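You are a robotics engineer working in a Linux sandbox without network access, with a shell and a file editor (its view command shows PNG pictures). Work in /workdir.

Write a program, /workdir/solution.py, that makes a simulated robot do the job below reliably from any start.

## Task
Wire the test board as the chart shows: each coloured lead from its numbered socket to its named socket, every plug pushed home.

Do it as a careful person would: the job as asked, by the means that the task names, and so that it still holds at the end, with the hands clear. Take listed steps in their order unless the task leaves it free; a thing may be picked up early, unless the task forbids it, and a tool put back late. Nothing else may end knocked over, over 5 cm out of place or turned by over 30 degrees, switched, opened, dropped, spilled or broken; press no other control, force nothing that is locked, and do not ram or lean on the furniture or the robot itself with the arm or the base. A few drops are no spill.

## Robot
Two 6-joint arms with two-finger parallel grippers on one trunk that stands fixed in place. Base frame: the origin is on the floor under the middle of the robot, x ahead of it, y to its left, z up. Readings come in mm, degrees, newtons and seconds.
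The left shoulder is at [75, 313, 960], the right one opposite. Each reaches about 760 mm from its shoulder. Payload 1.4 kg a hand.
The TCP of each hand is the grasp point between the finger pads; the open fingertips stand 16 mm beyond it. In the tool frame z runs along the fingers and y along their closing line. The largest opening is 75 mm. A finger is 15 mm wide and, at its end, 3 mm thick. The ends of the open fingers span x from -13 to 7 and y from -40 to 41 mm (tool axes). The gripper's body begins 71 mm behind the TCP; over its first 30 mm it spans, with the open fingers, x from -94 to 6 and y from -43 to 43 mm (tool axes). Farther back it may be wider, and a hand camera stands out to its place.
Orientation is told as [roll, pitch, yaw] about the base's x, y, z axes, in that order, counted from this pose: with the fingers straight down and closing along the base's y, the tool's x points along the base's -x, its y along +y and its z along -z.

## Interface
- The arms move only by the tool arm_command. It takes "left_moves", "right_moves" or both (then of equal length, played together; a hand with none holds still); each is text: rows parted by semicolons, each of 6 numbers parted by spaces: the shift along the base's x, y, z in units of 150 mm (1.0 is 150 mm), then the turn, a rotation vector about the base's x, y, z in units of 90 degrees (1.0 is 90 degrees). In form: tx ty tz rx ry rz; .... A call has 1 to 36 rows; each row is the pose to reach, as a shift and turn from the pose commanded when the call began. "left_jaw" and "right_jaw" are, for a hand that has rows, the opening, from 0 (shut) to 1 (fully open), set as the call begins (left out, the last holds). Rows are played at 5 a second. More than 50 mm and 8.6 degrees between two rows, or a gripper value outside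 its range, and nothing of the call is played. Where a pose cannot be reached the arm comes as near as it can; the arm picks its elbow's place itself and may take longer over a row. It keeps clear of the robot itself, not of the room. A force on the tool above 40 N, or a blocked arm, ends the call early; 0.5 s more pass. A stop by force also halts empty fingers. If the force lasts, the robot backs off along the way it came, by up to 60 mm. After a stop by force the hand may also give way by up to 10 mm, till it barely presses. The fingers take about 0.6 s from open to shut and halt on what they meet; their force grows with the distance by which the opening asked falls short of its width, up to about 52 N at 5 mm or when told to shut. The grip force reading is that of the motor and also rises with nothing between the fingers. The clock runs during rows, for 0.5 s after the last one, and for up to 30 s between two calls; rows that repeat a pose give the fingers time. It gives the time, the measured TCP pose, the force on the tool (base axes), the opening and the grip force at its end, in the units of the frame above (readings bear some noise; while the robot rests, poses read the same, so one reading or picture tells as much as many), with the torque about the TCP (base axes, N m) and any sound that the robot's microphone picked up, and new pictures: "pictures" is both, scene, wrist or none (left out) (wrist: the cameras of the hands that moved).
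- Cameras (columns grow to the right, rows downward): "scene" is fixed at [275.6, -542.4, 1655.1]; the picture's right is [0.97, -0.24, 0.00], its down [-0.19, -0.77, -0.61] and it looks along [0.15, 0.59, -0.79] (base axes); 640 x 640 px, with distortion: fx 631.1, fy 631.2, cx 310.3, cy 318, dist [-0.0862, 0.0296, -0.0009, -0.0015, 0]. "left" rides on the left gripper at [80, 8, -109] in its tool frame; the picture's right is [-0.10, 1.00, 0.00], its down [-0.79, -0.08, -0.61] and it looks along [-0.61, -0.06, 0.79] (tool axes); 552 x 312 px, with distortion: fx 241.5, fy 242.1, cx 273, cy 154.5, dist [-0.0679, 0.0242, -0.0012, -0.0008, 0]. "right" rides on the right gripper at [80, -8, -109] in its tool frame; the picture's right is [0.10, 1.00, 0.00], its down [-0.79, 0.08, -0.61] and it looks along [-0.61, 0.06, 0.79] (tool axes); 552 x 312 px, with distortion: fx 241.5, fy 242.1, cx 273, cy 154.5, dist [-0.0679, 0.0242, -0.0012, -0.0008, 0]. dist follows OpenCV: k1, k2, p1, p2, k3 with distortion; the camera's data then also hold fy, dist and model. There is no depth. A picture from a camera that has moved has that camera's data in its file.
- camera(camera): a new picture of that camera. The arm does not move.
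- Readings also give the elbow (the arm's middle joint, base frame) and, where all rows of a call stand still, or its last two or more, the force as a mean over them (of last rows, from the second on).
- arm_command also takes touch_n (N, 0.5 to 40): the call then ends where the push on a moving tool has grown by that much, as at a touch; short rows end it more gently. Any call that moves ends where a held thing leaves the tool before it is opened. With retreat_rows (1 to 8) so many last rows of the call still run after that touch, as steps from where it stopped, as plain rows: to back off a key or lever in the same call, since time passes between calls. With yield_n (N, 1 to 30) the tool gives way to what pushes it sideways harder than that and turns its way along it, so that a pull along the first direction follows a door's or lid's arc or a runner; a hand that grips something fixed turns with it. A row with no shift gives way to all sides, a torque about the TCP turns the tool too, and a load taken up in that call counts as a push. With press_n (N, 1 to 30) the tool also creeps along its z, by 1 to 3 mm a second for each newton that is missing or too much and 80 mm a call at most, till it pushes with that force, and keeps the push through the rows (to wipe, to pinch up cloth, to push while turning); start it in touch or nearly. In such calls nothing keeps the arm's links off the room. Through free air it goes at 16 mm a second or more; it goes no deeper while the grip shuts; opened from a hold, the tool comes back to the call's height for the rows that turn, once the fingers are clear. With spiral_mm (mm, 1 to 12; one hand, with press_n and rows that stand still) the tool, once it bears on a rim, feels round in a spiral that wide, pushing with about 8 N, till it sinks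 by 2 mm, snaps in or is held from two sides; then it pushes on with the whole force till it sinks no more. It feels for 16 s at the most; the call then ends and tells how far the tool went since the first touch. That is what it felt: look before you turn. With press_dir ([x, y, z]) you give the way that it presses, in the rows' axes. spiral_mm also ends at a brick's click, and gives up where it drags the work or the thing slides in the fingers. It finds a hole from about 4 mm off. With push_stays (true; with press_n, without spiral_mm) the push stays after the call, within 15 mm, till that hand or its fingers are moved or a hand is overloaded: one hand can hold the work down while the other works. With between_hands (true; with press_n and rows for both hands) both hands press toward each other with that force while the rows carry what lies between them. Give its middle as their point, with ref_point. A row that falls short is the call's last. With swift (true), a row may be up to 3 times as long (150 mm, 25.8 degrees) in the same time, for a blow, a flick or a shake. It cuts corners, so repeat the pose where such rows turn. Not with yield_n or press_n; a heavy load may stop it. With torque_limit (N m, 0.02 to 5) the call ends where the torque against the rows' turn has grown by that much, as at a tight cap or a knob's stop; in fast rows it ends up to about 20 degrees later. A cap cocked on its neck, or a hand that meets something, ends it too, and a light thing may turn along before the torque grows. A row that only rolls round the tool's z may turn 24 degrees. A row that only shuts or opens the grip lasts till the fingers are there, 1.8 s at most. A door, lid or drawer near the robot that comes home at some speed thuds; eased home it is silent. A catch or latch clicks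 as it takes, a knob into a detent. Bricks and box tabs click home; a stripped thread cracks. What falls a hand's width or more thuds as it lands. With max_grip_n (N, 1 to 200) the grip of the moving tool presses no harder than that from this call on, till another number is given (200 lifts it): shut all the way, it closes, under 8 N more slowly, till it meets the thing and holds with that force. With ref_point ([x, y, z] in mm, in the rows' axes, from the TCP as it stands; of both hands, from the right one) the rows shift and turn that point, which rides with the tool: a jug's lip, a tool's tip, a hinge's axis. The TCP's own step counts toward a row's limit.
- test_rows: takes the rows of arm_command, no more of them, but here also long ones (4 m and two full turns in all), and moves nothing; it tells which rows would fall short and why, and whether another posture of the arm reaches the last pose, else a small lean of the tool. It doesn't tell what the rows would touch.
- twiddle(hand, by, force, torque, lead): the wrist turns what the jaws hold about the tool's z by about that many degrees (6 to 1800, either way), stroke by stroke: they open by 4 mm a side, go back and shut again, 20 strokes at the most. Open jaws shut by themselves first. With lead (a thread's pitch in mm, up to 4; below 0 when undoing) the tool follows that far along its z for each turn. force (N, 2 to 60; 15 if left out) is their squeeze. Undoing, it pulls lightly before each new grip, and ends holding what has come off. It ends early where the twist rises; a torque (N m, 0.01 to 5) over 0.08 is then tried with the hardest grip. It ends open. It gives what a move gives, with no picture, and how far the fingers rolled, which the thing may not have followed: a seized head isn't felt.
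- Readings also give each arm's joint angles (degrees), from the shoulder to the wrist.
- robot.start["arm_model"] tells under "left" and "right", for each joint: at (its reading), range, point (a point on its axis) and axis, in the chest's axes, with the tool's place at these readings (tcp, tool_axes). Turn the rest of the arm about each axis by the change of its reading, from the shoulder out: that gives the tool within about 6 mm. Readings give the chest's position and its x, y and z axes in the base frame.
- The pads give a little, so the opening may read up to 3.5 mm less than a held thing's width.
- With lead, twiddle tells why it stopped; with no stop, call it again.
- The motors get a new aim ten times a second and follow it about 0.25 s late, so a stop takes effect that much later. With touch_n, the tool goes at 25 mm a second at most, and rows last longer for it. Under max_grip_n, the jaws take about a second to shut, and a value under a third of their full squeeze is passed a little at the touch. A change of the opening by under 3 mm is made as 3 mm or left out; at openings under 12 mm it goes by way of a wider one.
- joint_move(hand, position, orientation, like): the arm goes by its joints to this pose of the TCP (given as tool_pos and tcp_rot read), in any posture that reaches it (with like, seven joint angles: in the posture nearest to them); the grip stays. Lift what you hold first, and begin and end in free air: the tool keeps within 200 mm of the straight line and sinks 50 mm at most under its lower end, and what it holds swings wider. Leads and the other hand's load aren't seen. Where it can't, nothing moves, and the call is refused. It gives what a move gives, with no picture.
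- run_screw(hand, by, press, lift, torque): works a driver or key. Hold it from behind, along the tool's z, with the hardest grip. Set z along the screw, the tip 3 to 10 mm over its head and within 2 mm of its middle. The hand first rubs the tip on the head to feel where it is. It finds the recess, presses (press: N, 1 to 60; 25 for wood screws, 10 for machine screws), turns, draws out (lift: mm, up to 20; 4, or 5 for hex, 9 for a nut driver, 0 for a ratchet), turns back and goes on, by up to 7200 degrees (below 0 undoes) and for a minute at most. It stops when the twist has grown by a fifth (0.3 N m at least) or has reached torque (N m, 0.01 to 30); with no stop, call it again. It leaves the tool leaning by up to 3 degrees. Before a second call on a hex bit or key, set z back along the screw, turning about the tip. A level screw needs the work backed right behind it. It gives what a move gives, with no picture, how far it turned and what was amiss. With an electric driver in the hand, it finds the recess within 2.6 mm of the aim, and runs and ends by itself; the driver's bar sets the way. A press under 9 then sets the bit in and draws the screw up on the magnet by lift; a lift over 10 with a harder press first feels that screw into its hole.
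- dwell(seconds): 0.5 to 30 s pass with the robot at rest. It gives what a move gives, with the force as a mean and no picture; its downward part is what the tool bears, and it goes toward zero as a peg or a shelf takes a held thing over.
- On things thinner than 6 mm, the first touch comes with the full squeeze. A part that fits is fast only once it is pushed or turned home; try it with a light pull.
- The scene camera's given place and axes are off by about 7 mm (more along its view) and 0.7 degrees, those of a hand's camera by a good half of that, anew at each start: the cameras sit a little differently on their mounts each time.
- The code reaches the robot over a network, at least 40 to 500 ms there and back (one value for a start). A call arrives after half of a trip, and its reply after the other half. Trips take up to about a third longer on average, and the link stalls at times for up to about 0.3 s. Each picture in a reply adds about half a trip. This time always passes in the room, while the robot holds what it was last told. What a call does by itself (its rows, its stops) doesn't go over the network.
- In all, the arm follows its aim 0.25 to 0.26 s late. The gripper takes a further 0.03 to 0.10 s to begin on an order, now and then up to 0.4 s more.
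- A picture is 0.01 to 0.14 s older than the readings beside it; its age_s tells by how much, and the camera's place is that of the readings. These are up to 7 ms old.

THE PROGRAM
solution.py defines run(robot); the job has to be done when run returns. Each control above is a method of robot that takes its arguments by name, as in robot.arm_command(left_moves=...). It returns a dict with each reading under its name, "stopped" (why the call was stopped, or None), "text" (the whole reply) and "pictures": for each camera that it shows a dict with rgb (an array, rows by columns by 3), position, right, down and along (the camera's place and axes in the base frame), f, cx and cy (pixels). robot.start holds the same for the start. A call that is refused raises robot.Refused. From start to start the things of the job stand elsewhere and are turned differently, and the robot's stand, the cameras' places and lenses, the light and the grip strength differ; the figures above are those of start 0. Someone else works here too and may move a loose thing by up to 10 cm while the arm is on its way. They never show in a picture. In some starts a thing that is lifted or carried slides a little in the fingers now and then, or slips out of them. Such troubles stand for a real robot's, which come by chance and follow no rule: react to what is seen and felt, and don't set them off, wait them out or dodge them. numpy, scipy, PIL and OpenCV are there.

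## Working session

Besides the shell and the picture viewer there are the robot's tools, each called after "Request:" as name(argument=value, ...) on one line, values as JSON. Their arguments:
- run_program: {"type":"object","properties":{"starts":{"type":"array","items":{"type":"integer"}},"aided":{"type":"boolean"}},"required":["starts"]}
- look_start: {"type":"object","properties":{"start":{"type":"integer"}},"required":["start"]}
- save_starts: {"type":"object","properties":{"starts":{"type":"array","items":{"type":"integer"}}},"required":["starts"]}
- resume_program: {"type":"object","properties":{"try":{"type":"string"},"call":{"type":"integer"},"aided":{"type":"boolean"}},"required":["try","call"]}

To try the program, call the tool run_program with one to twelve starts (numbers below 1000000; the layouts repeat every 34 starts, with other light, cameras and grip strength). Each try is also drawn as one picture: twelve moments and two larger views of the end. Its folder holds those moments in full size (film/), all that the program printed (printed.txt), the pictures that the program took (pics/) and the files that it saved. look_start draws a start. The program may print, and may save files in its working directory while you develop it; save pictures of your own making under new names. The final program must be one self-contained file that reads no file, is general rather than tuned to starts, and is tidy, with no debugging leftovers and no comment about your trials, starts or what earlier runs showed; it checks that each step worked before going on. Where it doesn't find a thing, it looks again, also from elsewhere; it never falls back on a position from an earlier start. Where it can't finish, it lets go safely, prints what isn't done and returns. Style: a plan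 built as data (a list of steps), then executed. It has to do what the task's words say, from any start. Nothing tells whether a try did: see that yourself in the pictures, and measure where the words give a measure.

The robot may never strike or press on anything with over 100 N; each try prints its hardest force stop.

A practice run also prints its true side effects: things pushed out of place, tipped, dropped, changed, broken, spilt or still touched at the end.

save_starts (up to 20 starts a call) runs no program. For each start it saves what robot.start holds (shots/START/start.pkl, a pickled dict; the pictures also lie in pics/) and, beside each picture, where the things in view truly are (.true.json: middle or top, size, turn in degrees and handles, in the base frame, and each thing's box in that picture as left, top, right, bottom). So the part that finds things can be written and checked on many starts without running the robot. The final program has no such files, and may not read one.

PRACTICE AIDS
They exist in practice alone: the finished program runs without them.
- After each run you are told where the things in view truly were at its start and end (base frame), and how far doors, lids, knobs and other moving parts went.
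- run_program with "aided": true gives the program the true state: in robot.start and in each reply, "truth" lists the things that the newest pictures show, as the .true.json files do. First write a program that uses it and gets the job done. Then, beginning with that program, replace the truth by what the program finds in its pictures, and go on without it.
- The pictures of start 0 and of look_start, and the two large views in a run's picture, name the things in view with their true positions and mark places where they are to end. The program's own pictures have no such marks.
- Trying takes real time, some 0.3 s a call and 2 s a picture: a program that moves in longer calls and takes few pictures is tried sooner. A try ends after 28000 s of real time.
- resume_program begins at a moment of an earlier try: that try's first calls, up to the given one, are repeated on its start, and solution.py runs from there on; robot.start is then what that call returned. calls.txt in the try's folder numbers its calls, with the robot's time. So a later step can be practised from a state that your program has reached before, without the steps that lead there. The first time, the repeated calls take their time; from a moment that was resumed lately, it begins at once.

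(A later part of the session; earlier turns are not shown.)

View /workdir/v/m1.png

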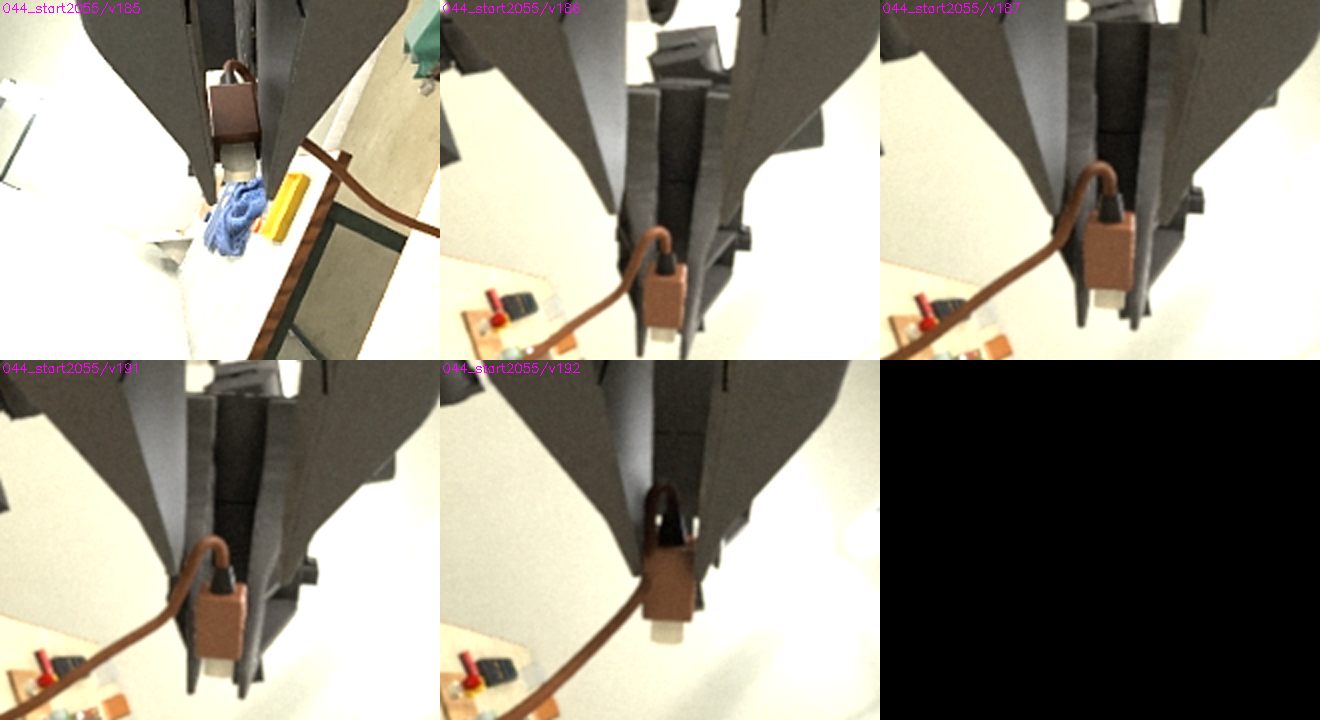

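```bash
cd /workdir; ls; wc -l src/*.py; cat exp.py; cat build.sh
```

```text
I
K
L
P.py
S
T.py
ba.py
ba_views.pkl
bak
boards.npy
build.sh
cal016.pkl
d1.txt
d2.txt
dry.py
e1.py
e2.py
ed.py
ev_foot.py
ev_gape.py
ev_hang.py
ev_low.py
exp.py
exp_wire.py
fails.py
firsts.py
gape.pkl
hang_test.py
ins.py
ins2.py
ins3.py
ins4.py
ins5.py
kin.py
lib0.py
m.py
mont.py
nf.py
paths.py
pics
runs
shots
show.sh
snaps.py
solution.py
src
start0
sweep.py
t.py
t1.py
t2.py
t3.py
t4.py
t5.py
touch_test.py
touches.py
tr.py
v
vm.py
   200 src/a_base.py
   273 src/b_fit.py
   280 src/c_see.py
   287 src/d_motion.py
   138 src/dev.py
    99 src/e_survey.py
   222 src/f_job.py
   213 src/g_pick.py
   194 src/h_pass.py
   295 src/i_plug.py
   130 src/j_plan.py
  2331 total
import os
MAXFAIL=7
K=int(os.getcwd().split('start')[-1])%4 if 'start' in os.getcwd() else -1
_done=set()
def once(*k):
    if k in _done: return False
    _done.add(k); log('INJECT',*k); return True
def drop(job,hand):
    a=job.arms; a.grip(hand,30); a.grip(hand,0); job.check_grips()
def after(name,g):
    f=globals()[name]
    def h(job,hand,*a):
        r=f(job,hand,*a); g(job,hand); return r
    globals()[name]=h
def on_carry(job,hand):
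    c=job.lead.colour
    if K==0 and c=='purple' and job.ends_in(job.lead) and once('tether'): drop(job,hand)
    if K==3 and c=='blue' and len(job.grips)==2 and once('helper'): drop(job,OTHER[hand])
after('carry',on_carry)
after('hang_lead',lambda job,hand: K==1 and job.lead.colour=='green' and once('hang') and drop(job,hand))
after('hoist',lambda job,hand: K==3 and job.lead.colour=='brown' and once('hoist') and drop(job,hand))
def on_release(job,hand):
    if K==2 and job.lead.colour=='red' and len(job.ends_in(job.lead))==2 and once('pull'):
        a=job.arms; a.travel({hand:HOME[hand]}); lead=[l for l in job.leads if l.colour=='purple'][0]; job.lead=lead; hand=plugging_hand(job,lead)
        grip_seated(job,lead,hand,lead.named); job.grips={}; job.holds={}; start=a.pose(hand)
        for higher,force in zip(np.arange(2,22,2),np.arange(3,33,3)):
            job.move({hand:pressing(hand,shifted(start,higher*UP),force*UP)},step=15,rest=2)
            if "pop" in a.readings["text"]: break
        job.move({hand:shifted(start,[-25,0,40])},step=20); job.let_go(hand,34,back=55); a.travel({hand:HOME[hand]}); a.popped=True
after('release',on_release)
#!/bin/bash
# build.sh [experiment.py]: dev build; build.sh final: final build
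cd /workdir
if [ "$1" = final ]; then cat src/[a-z]_*.py > solution.py; else cat src/[a-z]_*.py src/dev.py $1 > solution.py; fi
python3 -c "import solution"
```

```bash
cd /workdir; cat src/a_base.py src/b_fit.py
```

```text
"""Wires the test board as its chart shows.

Lengths are in mm, angles in degrees, forces in N, all in the robot's base frame unless told.
"""
import itertools
import time
from collections import defaultdict, namedtuple
from contextlib import suppress

import cv2
import numpy as np
from scipy.optimize import least_squares, linear_sum_assignment
from scipy.spatial.transform import Rotation
from scipy.special import ndtr

HANDS = ("left", "right")
SIDE = {"left": 1, "right": -1}
OTHER = {"left": "right", "right": "left"}
UP = np.array([0.0, 0.0, 1.0])
TABLE_Z = 740.0

Pose = namedtuple("Pose", "p R")


class Failed(Exception):
    """A step did not do what it should."""


# ---------------------------------------------------------------- geometry

def unit(v):
    v = np.asarray(v, float)
    return v / np.maximum(np.linalg.norm(v, axis=-1, keepdims=True), 1e-9)


def dist(a, b=0.0):
    return np.linalg.norm(np.asarray(a, float) - b, axis=-1)


def wrap(angle, period=360.0):
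    return (angle + period / 2) % period - period / 2


def heading(v):
    return np.degrees(np.arctan2(v[1], v[0]))


def rx(a):
    c, s = np.cos(np.radians(a)), np.sin(np.radians(a))
    return np.array([[1, 0, 0], [0, c, -s], [0, s, c]])


def ry(a):
    c, s = np.cos(np.radians(a)), np.sin(np.radians(a))
    return np.array([[c, 0, s], [0, 1, 0], [-s, 0, c]])


def rz(a):
    c, s = np.cos(np.radians(a)), np.sin(np.radians(a))
    return np.array([[c, -s, 0], [s, c, 0], [0, 0, 1]])


def rotvec(R):
    return Rotation.from_matrix(R).as_rotvec()


def rotmat(v):
    return Rotation.from_rotvec(v).as_matrix()


def angle_of(R):
    return np.degrees(np.arccos(np.clip((np.trace(R) - 1) / 2, -1, 1)))


def place(pose, points):
    """Points given in the frame of a pose, in the outer frame."""
    return pose.p + np.asarray(points, float) @ pose.R.T


def compose(a, b):
    return Pose(a.p + a.R @ b.p, a.R @ b.R)


def inverse(a):
    return Pose(-a.R.T @ a.p, a.R.T)


def shifted(pose, by):
    return Pose(pose.p + by, pose.R)


DOWN = np.diag([-1.0, 1.0, -1.0])


def pointing(yaw, tilt):
    """Tool axes with the fingers raised by tilt from straight down toward yaw, camera below."""
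    return rz(yaw) @ ry(-tilt) @ DOWN


# ---------------------------------------------------------------- the arms

JOINT_RANGE = np.array([[-148, 173], [-88, 118], [14, 175], [-88, 88], [2, 178], [-118, 118]], float)
JOINT_STIFFNESS = np.array([200.0, 400.0, 200.0, 15.0, 15.0, 15.0])  # N m per radian
UPPER_ARM, FOREARM, WRIST_DROP = 264.0, np.array([245.0, 0.0, 60.0]), 74.0
WRIST_TO_TCP = np.array([44.0, 0.0, 166.3])


def shoulder(hand):
    return np.array([60.0, 300.0 * SIDE[hand], 960.0])


def forward(hand, q):
    """The tool's pose, and each joint's axis and place, at joint angles q."""
    s = SIDE[hand]
    swing = rz(-s * q[0])
    p2 = shoulder(hand) + 20 * swing[:, 0]
    p3 = p2 + UPPER_ARM * (swing @ ry(q[1]))[:, 2]
    p4 = p3 + swing @ ry(q[1] + q[2] - 90) @ FOREARM
    r4 = swing @ ry(q[1] + q[2] + q[3] - 180)
    wrist = p4 - WRIST_DROP * r4[:, 2]
    r5 = r4 @ rx(s * (q[4] - 90))
    R = r5 @ rz(s * q[5]) @ DOWN
    axes = np.array([-s * UP, swing[:, 1], swing[:, 1], swing[:, 1], s * r4[:, 0], s * r5[:, 2]])
    return Pose(wrist + R @ WRIST_TO_TCP, R), axes, np.array([shoulder(hand), p2, p3, p4, wrist, wrist])


def joints(hand, pose):
    """Joint angles for a tool pose, and a number above 0 if it is too far away."""
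    s = SIDE[hand]
    d = pose.p - pose.R @ WRIST_TO_TCP - shoulder(hand)
    azimuth = heading(d)
    m = rz(-azimuth) @ pose.R @ DOWN
    pitch = -np.arctan2(m[0, 2], m[2, 2])
    lean, roll = np.degrees([-np.arcsin(np.clip(m[1, 2], -1, 1)), np.arctan2(m[1, 0], m[1, 1])])
    r = np.hypot(d[0], d[1]) - 20 - WRIST_DROP * np.sin(pitch)
    z = d[2] + WRIST_DROP * np.cos(pitch)
    fore = dist(FOREARM)
    cosine = (r * r + z * z - UPPER_ARM ** 2 - fore ** 2) / (2 * UPPER_ARM * fore)
    bend = np.arccos(np.clip(cosine, -1, 1))
    q2 = np.degrees(np.arctan2(r, z) - np.arctan2(fore * np.sin(bend), UPPER_ARM + fore * np.cos(bend)))
    q3 = np.degrees(bend + np.arctan2(FOREARM[2], FOREARM[0]))
    q = np.array([-s * azimuth, q2, q3, 180 - np.degrees(pitch) - q2 - q3, 90 + s * lean, s * roll])
    return q, max(cosine - 1, 0.0)


# ---------------------------------------------------------------- pictures

class View:
    """One picture with its camera."""

    def __init__(self, picture, pose, white=None):
        self.pose, self.white = pose, white
        self.rgb = np.asarray(picture["rgb"], np.float32)
        self.focal = np.array([picture["f"], picture.get("fy", picture["f"])], float)
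        self.centre = np.array([picture["cx"], picture["cy"]], float)
        self.dist = np.asarray(picture.get("dist", np.zeros(5)), float)
        self.covered = np.zeros(self.rgb.shape[:2], np.uint8)

    def pixels(self, points):
        """Where points show; those behind or far beside the camera land outside the picture."""
        c = (np.asarray(points, float) - self.pose.p) @ self.pose.R
        depth = np.maximum(c[..., 2], 1e-3)
        x, y = np.clip(c[..., 0] / depth, -2, 2), np.clip(c[..., 1] / depth, -2, 2)
        k1, k2, p1, p2, k3 = self.dist
        r2 = x * x + y * y
        gain = 1 + r2 * (k1 + r2 * (k2 + r2 * k3))
        u = x * gain + 2 * p1 * x * y + p2 * (r2 + 2 * x * x)
        v = y * gain + p1 * (r2 + 2 * y * y) + 2 * p2 * x * y
        return np.stack([u, v], -1) * self.focal + self.centre

    def rays(self, pixels):
        pixels = np.asarray(pixels, float)
        K = np.array([[self.focal[0], 0, self.centre[0]], [0, self.focal[1], self.centre[1]], [0, 0, 1]])
        flat = cv2.undistortPoints(pixels.reshape(-1, 1, 2), K, self.dist)[:, 0]
        return unit(np.c_[flat, np.ones(len(flat))] @ self.pose.R.T).reshape(pixels.shape[:-1] + (3,))

    def inside(self, pixels, margin=0.0):
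        size = np.array(self.rgb.shape[1::-1])
        return ((pixels >= margin) & (pixels <= size - 1 - margin)).all(-1)

    def cover(self, corners):
        """Leaves out the part of the picture that a solid with these corners covers."""
        cv2.fillConvexPoly(self.covered, cv2.convexHull(self.pixels(corners).round().astype(np.int32)), 1)

    def cover_box(self, frame, low, high):
        corners = place(frame, np.stack(np.meshgrid(*np.linspace(low, high, 7).T), -1).reshape(-1, 3))
        near = self.inside(self.pixels(corners), -100)
        if near.any():
            self.cover(corners[near])

    def shows(self, pixels):
        return self.inside(pixels, 1) & (self.sample(pixels, self.covered) == 0)

    def sample(self, pixels, image=None):
        image = self.rgb if image is None else image
        flat = np.asarray(pixels, np.float32).reshape(-1, 2)
        grid = np.zeros((len(flat) // 1024 + 1, 1024, 2), np.float32)
        grid.reshape(-1, 2)[:len(flat)] = flat
        values = cv2.remap(image, grid, None, cv2.INTER_LINEAR, borderMode=cv2.BORDER_REPLICATE)
        return values.reshape((-1,) + image.shape[2:])[:len(flat)].reshape(pixels.shape[:-1] + image.shape[2:])


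# ---------------------------------------------------------------- fitting models to edges

Edges = namedtuple("Edges", "points along weight bright")


def box_hides(eye, points, low, high):
    """Whether a box lies between the eye and the points (all in the box's frame)."""
    way = eye - points
    way = np.where(np.abs(way) < 1e-6, 1e-6, way)
    a, b = (np.asarray(low) - points) / way, (np.asarray(high) - points) / way
    enter, leave = np.minimum(a, b).max(-1), np.maximum(a, b).min(-1)
    return (leave > np.maximum(enter, 0)) & (enter < 1)


def trace_edges(view, points, along, reach, bright=None):
    """Seeks the picture's edge across each model edge.

    Gives the offset in pixels, its strength, the strength right on the model's edge, and how
    the offset follows a move of the point. With bright (a step toward the brighter side), only
    edges of that sense count.
    """
    at = view.pixels(points)
    tangent = unit(view.pixels(points + 0.3 * along) - at)
    normal = tangent[..., ::-1] * [1, -1]
    slope = np.stack([((view.pixels(points + 0.3 * axis) - at) * normal).sum(-1) / 0.3 for axis in np.eye(3)], -1)
    pace = max(0.5, reach / 8)
    count = int(np.ceil(reach / pace)) + 1
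    offsets = np.arange(-count, count + 1) * pace
    line = at[..., None, :] + normal[..., None, :] * offsets[:, None]
    colour = sum(view.sample(line + k * tangent[..., None, :]) for k in (-1.2, 0.0, 1.2)) / 3
    change = colour[..., 2:, :] - colour[..., :-2, :]
    strength = np.sqrt((change ** 2).sum(-1))
    if bright is not None:
        sense = np.sign((slope * bright).sum(-1))[..., None]
        strength = strength * (change.sum(-1) * sense >= 0)
    offsets = offsets[1:-1]
    best = (np.sqrt(strength) * (1 - 0.4 * (offsets / offsets[-1]) ** 2)).argmax(-1).clip(1, len(offsets) - 2)
    before, peak, after = (np.take_along_axis(strength, best[..., None] + k, -1)[..., 0] for k in (-1, 0, 1))
    offset = offsets[best] + pace * np.clip(0.5 * (before - after) / np.minimum(before - 2 * peak + after, -1e-3), -1, 1)
    seen = view.inside(at, 2)
    return offset, peak * seen, strength[..., count - 1] * seen, slope


def fit_poses(views, p, R, model, prior, spread, reaches):
    """Refines many poses of a model at once.

    model(eye) gives the edges that show from eye, in the model's frame. The poses are drawn
    toward prior, whose spread is a 6 by 6 matrix (mm and radians). Gives places, axes and
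    each pose's support in the pictures.
    """
    precision = np.linalg.inv(spread)
    for reach in reaches:
        away = np.c_[p - prior.p, rotvec(R @ np.swapaxes(prior.R, -1, -2))]
        normal, pull = np.tile(precision, (len(p), 1, 1)), -away @ precision
        support = -0.5 * np.einsum("hi,ij,hj->h", away, precision, away)
        for view in views:
            edges = model(np.einsum("hji,hj->hi", R, view.pose.p - p))
            turned = [None if v is None else v @ np.swapaxes(R, 1, 2) for v in (edges.points, edges.along, edges.bright)]
            points = turned[0] + p[:, None]
            offset, strength, on_edge, slope = trace_edges(view, points, turned[1], reach, turned[2])
            weight = edges.weight * (view.sample(view.pixels(points), view.covered) == 0)
            support += (weight * (np.log1p(on_edge / 6) - 0.6)).sum(1)
            scale = max(0.4, reach / 3)
            weight = weight * strength ** 2 / (strength ** 2 + 64) / (scale ** 2 + offset ** 2)
            jacobian = np.concatenate([slope, np.cross(turned[0], slope)], -1)
            normal += np.einsum("hn,hni,hnj->hij", weight, jacobian, jacobian)
            pull += np.einsum("hn,hni->hi", weight * offset, jacobian)
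        step = np.linalg.solve(normal, pull[..., None])[..., 0]
        p, R = p + step[:, :3], rotmat(step[:, 3:]) @ R
    return p, R, support


def spread_of(mm, degrees, axes=np.eye(3)):
    """The spread of a pose, from standard deviations along and about the given axes."""
    frame = np.kron(np.eye(2), axes)
    return frame @ np.diag(np.r_[np.ones(3) * mm, np.radians(np.ones(3) * degrees)] ** 2) @ frame.T


# ---------------------------------------------------------------- the hand in its own camera
# Points on the open finger at +y, in the tool's frame.

FINGER_OUTSIDE = np.array([(4.5, 40.9, 14.5), (4.5, 45.3, -9.5), (4.5, 62.0, -50.0)])
FINGER_INSIDE = np.array([(-8.5, 37.5, 11.5), (-15.5, 37.5, 0.5), (-26.5, 37.5, -14.5), (-40.5, 37.5, -36.5)])
FINGER_END = np.array([4.5, 39.2, 15.8])
OPEN = 75.0


def hand_mask(view, tool, width):
    """The pixels that the camera's own gripper covers."""
    tip = np.r_[FINGER_OUTSIDE[:2], FINGER_INSIDE[:2], [FINGER_END, (4.5, 37.5, 15.8)]]
    root = np.r_[FINGER_OUTSIDE[1:], FINGER_INSIDE[1:], [(4.5, 63, -70), (-58, 37.5, -55)]]
    parts = [(part - [0, (OPEN - width) / 2, 0]) * [1, s, 1] for part in (tip, root) for s in (1, -1)]
    parts.append(np.array(list(itertools.product((4.5,), (-20 - width * 0.6, 20 + width * 0.6), (-60, -125)))))
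    mask = np.zeros(view.rgb.shape[:2], np.uint8)
    for part in parts:
        cv2.fillConvexPoly(mask, cv2.convexHull(view.pixels(place(tool, part)).round().astype(np.int32)), 1)
    return cv2.dilate(mask, np.ones((3, 3), np.uint8))


def fit_mount(pictures, mount):
    """The camera's true pose on its tool, from the outline of the open fingers."""
    rows = []
    for s in (1, -1):
        for line, out in ((FINGER_OUTSIDE * [1, s, 1], s), (FINGER_INSIDE * [1, s, 1], -s)):
            rows += [np.r_[a + t * (b - a), unit(b - a), 0, out, 0]
                     for a, b in zip(line, line[1:]) for t in np.linspace(0.15, 0.85, 6)]
        rows += [np.r_[FINGER_END * [1, s, 1], 0, 1, 0, UP]] * 4
    points, along, bright = np.split(np.array(rows), 3, axis=1)
    starts = mount.p + np.array(list(itertools.product((-5.0, 0.0, 5.0), repeat=3)))
    p, R, support = fit_poses([View(picture, mount) for picture in pictures], starts, np.tile(np.eye(3), (27, 1, 1)),
                              lambda eye: Edges(points - mount.p, along, np.ones((len(eye), len(points))), bright),
                              Pose(mount.p, np.eye(3)), spread_of(4, 0.2), (8, 6, 4, 3, 2, 1.5, 1.5))
    best = support.argmax()
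    return compose(inverse(Pose(p[best] - R[best] @ mount.p, R[best])), mount)


# ---------------------------------------------------------------- the board
# Its frame: origin on the wood under the middle of the numbered row, x toward the named row, y along the rows.

SOCKETS = 8
PITCH, NAMED_X, SOCKET_Z, BOARD_Z = 42.0, 95.0, 22.0, TABLE_Z + 15
BAR = np.array([[-14.0, -167.0, 0.0], [14.0, 167.0, SOCKET_Z]])
BLOCK = np.array([[-12.0, -13.0, 0.0], [12.0, 13.0, SOCKET_Z]])
WOOD = np.array([[-54.0, -179.0], [163.0, 179.0]])
NUMBER_LABEL = np.array([[-41.0, -15.0], [-19.0, 15.0]])
NAME_LABEL = np.array([[57.0, -20.0], [73.0, 20.0]])
HOLE = np.array([[-4.35, -6.0], [4.35, 6.0]])

Socket = namedtuple("Socket", "named index")


def mouth(socket):
    """The middle of a socket's opening, in the board's frame."""
    return np.array([NAMED_X * socket.named, ((SOCKETS - 1) / 2 - socket.index) * PITCH, SOCKET_Z])


def board_edges():
    rows = []

    def outline(corners, z, inside_bright, sides, count):
        (x0, y0), (x1, y1) = corners[0][:2], corners[1][:2]
        for t in (np.arange(count) + 0.7) / (count + 0.4):
            x, y = x0 + t * (x1 - x0), y0 + t * (y1 - y0)
            for side, point, inward in (("f", (x0, y), (1, 0)), ("b", (x1, y), (-1, 0)),
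                                        ("r", (x, y0), (0, 1)), ("l", (x, y1), (0, -1))):
                if side in sides:
                    rows.append([*point, z, inward[1], inward[0], 0, *np.multiply(inward, inside_bright), 0])

    for index in range(SOCKETS):
        near, far = mouth(Socket(False, index))[:2], mouth(Socket(True, index))[:2]
        outline(NUMBER_LABEL + near, 0, 1, "fbrl", 4)
        outline(NAME_LABEL + near, 0, 1, "fb", 4)
        outline(NAME_LABEL + near, 0, 1, "rl", 2)
        outline(HOLE + far, SOCKET_Z, -1, "fbrl", 3)
        outline(BLOCK[:, :2] + far, SOCKET_Z, 1, "brl", 3)
        rows += [[*far + BLOCK[0, :2] * [1, side], z, *UP, 1, side, 0] for side in (1, -1) for z in (4.5, 11, 17.5)]
    outline(BAR, 0, -1, "f", 24)
    outline(BAR, SOCKET_Z, -1, "b", 24)
    outline(BAR, SOCKET_Z, -1, "rl", 4)
    return np.split(np.array(rows, float), 3, axis=1)


BOARD_EDGES = board_edges()


def board_model(eye):
    points, along, bright = BOARD_EDGES
    boxes = [BAR] + [BLOCK + mouth(Socket(True, index)) * [1, 1, 0] for index in range(SOCKETS)]
    hidden = np.any([box_hides(eye[:, None], points, low + 0.6, high - 0.6) for low, high in boxes], 0)
    return Edges(points, along, 1.0 - hidden, bright)


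def fit_board(view, guess, doubt=4.0):
    """The board as this picture shows it, from a guess good to about doubt, and its support."""
    steps = (-1.5, 0, 1.5)
    starts = guess.p + doubt * np.array(list(itertools.product(steps, steps, (0,))))
    p, R, support = fit_poses([view], starts, np.tile(guess.R, (len(starts), 1, 1)), board_model, guess,
                              spread_of(2 * doubt, doubt / 2), (7, 6, 5, 4, 3, 2, 1.5, 1.5))
    best = support.argmax()
    return Pose(p[best], R[best]), support[best]


def seek_board(view):
    """Finds the board anywhere on the table, by its blue bar and white labels on brown wood.

    The camera may look some degrees off its readings, so several leans of it are tried.
    """
    warmth = np.log((view.rgb[..., 0] + 8) / (view.rgb[..., 2] + 8))
    warmth = np.clip(warmth - np.median(warmth[view.covered == 0]), -0.5, 0.5) * (view.covered == 0)
    cell, half = 4.0, np.array([112.0, 200.0])
    around = np.stack(np.mgrid[-half[0]:half[0]:cell, -half[1]:half[1]:cell], -1)
    kernels = {}
    for yaw in range(-18, 19, 3):
        x, y = np.moveaxis(around @ rz(yaw)[:2, :2], -1, 0)
        on_wood = (x > WOOD[0, 0]) & (np.abs(y) < WOOD[1, 1])
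        label = (x > NUMBER_LABEL[0, 0]) & (x < NUMBER_LABEL[1, 0]) & (np.abs(wrap(y - PITCH / 2, PITCH)) < NUMBER_LABEL[1, 1])
        label |= (x > NAME_LABEL[0, 0]) & (x < NAME_LABEL[1, 0])
        low = on_wood * ((x < BAR[0, 0] - 2) | ((x > 42) & (x < 80))) - 2.0 * label * (np.abs(y) < 168)
        kernels[yaw] = (low.astype(np.float32), -np.float32((np.abs(x) < BAR[1, 0]) & (np.abs(y) < BAR[1, 1])))
    ground = np.stack(np.mgrid[120:780:cell, -480:600:cell], -1)
    found = []
    for a, b in itertools.product(range(-8, 9, 4), repeat=2):
        lean = Pose(view.pose.p - rx(a) @ ry(b) @ view.pose.p, rx(a) @ ry(b))
        flats = []
        for z in (BOARD_Z, BOARD_Z + SOCKET_Z):
            pixels = view.pixels(place(lean, np.dstack([ground, np.full(ground.shape[:2], z)])))
            flats.append(np.float32(view.sample(pixels, np.float32(warmth)) * view.inside(pixels)))
        for yaw, pair in kernels.items():
            score = sum(cv2.matchTemplate(flat, kernel, cv2.TM_CCORR) for flat, kernel in zip(flats, pair))
            i, j = np.unravel_index(score.argmax(), score.shape)
            found.append((score[i, j], compose(lean, Pose(np.r_[ground[i, j] + half, BOARD_Z], rz(yaw)))))
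    found.sort(key=lambda item: -item[0])
    best = max((fit_board(view, guess, 6.0) for _, guess in found[:6]), key=lambda item: item[1])[0]
    return max((fit_board(view, shifted(best, k * PITCH * best.R[:, 1])) for k in range(-3, 4)), key=lambda item: item[1])


# ---------------------------------------------------------------- the plug
# Its frame: origin in the middle of the body's shoulder, z toward the tip, x along the body's wider side.

BODY = np.array([[-8.0, -7.0, -24.0], [8.0, 7.0, 0.0]])
TIP = np.array([[-5.25, -3.75, 0.0], [5.25, 3.75, 8.5]])
TIP_END = np.array([3.6, 2.9, 10.0])
ROUNDING, BOOT_END, BOOT_RADII = 1.2, -33.0, (4.5, 2.9)


def plug_edges():
    """Rows of point, direction, the normals of the two faces that meet there, and the rounding."""
    rows = []

    def edge(a, b, first, second, count, radius=0.0):
        first, second = unit(first), unit(second)
        for t in (np.arange(count) + 0.8) / (count + 0.6):
            rows.append(np.r_[a + t * (b - a) - radius * (first + second), unit(b - a), first, second, radius])

    for sx, sy in itertools.product((1, -1), repeat=2):
        for (low, high), count, radius in ((BODY, 6, ROUNDING), (TIP, 3, 0.0)):
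            corner = high * [sx, sy, 0]
            edge(corner + UP * low[2], corner + UP * high[2], (sx, 0, 0), (0, sy, 0), count, radius)
    for axis, sign in itertools.product((0, 1), (1, -1)):
        out, across = sign * np.eye(3)[axis], np.eye(3)[1 - axis]
        for half, z, first, second, radius in ((BODY[1], BODY[0, 2], out, -UP, ROUNDING), (BODY[1], 0, out, UP, ROUNDING),
                                               (TIP[1], 0, out, out, 0.0), (TIP[1], TIP[1, 2], out, out + UP, 0.0),
                                               (TIP_END, TIP_END[2], out + UP, UP, 0.0)):
            middle, span = out * half[axis] + UP * z, across * half[1 - axis]
            edge(middle - span, middle + span, first, second, 4 if radius else 3, radius)
    return np.split(np.array(rows), [3, 6, 9, 12], axis=1)


PLUG_EDGES = plug_edges()


def plug_model(eye):
    points, along, first, second, radius = PLUG_EDGES
    way = unit(eye[:, None] - points)
    facing = np.stack([(way * first).sum(-1), (way * second).sum(-1)])
    front, outline = facing.max(0), facing.min(0) < 0
    inner = 0.4 * np.clip(facing.min(0) / 0.2 - 1, 0, 1)
    weight = np.clip(front / 0.1, 0, 1) * np.where(outline | (first == second).all(1), 1.0, inner)
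    grazing = unit(np.cross(way, along))
    grazing *= np.sign((grazing * (first + second)).sum(-1, keepdims=True))
    points = points + radius * np.where(outline[..., None], grazing, unit(first + second))
    sideways, toward = unit(np.cross(eye, UP))[:, None], unit(eye * [1, 1, 0])[:, None]
    t, sign = np.array([0.25, 0.55, 0.85] * 2)[:, None], np.repeat([1, -1], 3)[:, None]
    slant = sideways * sign * (BOOT_RADII[1] - BOOT_RADII[0]) + UP * (BOOT_END - BODY[0, 2])
    boot = sideways * sign * BOOT_RADII[0] + UP * BODY[0, 2] + t * slant
    points = np.concatenate([points, boot, toward * BOOT_RADII[1] + UP * BOOT_END], 1)
    along = np.concatenate([np.broadcast_to(along, way.shape), unit(slant), sideways], 1)
    weight = np.c_[weight, np.ones((len(eye), len(t))), np.full(len(eye), 2.0)]
    for (low, high), margin in ((BODY, 0.7), (TIP, 0.3)):
        weight = weight * ~box_hides(eye[:, None], points, low + margin, high - margin)
    return Edges(points, along, weight, None)
```

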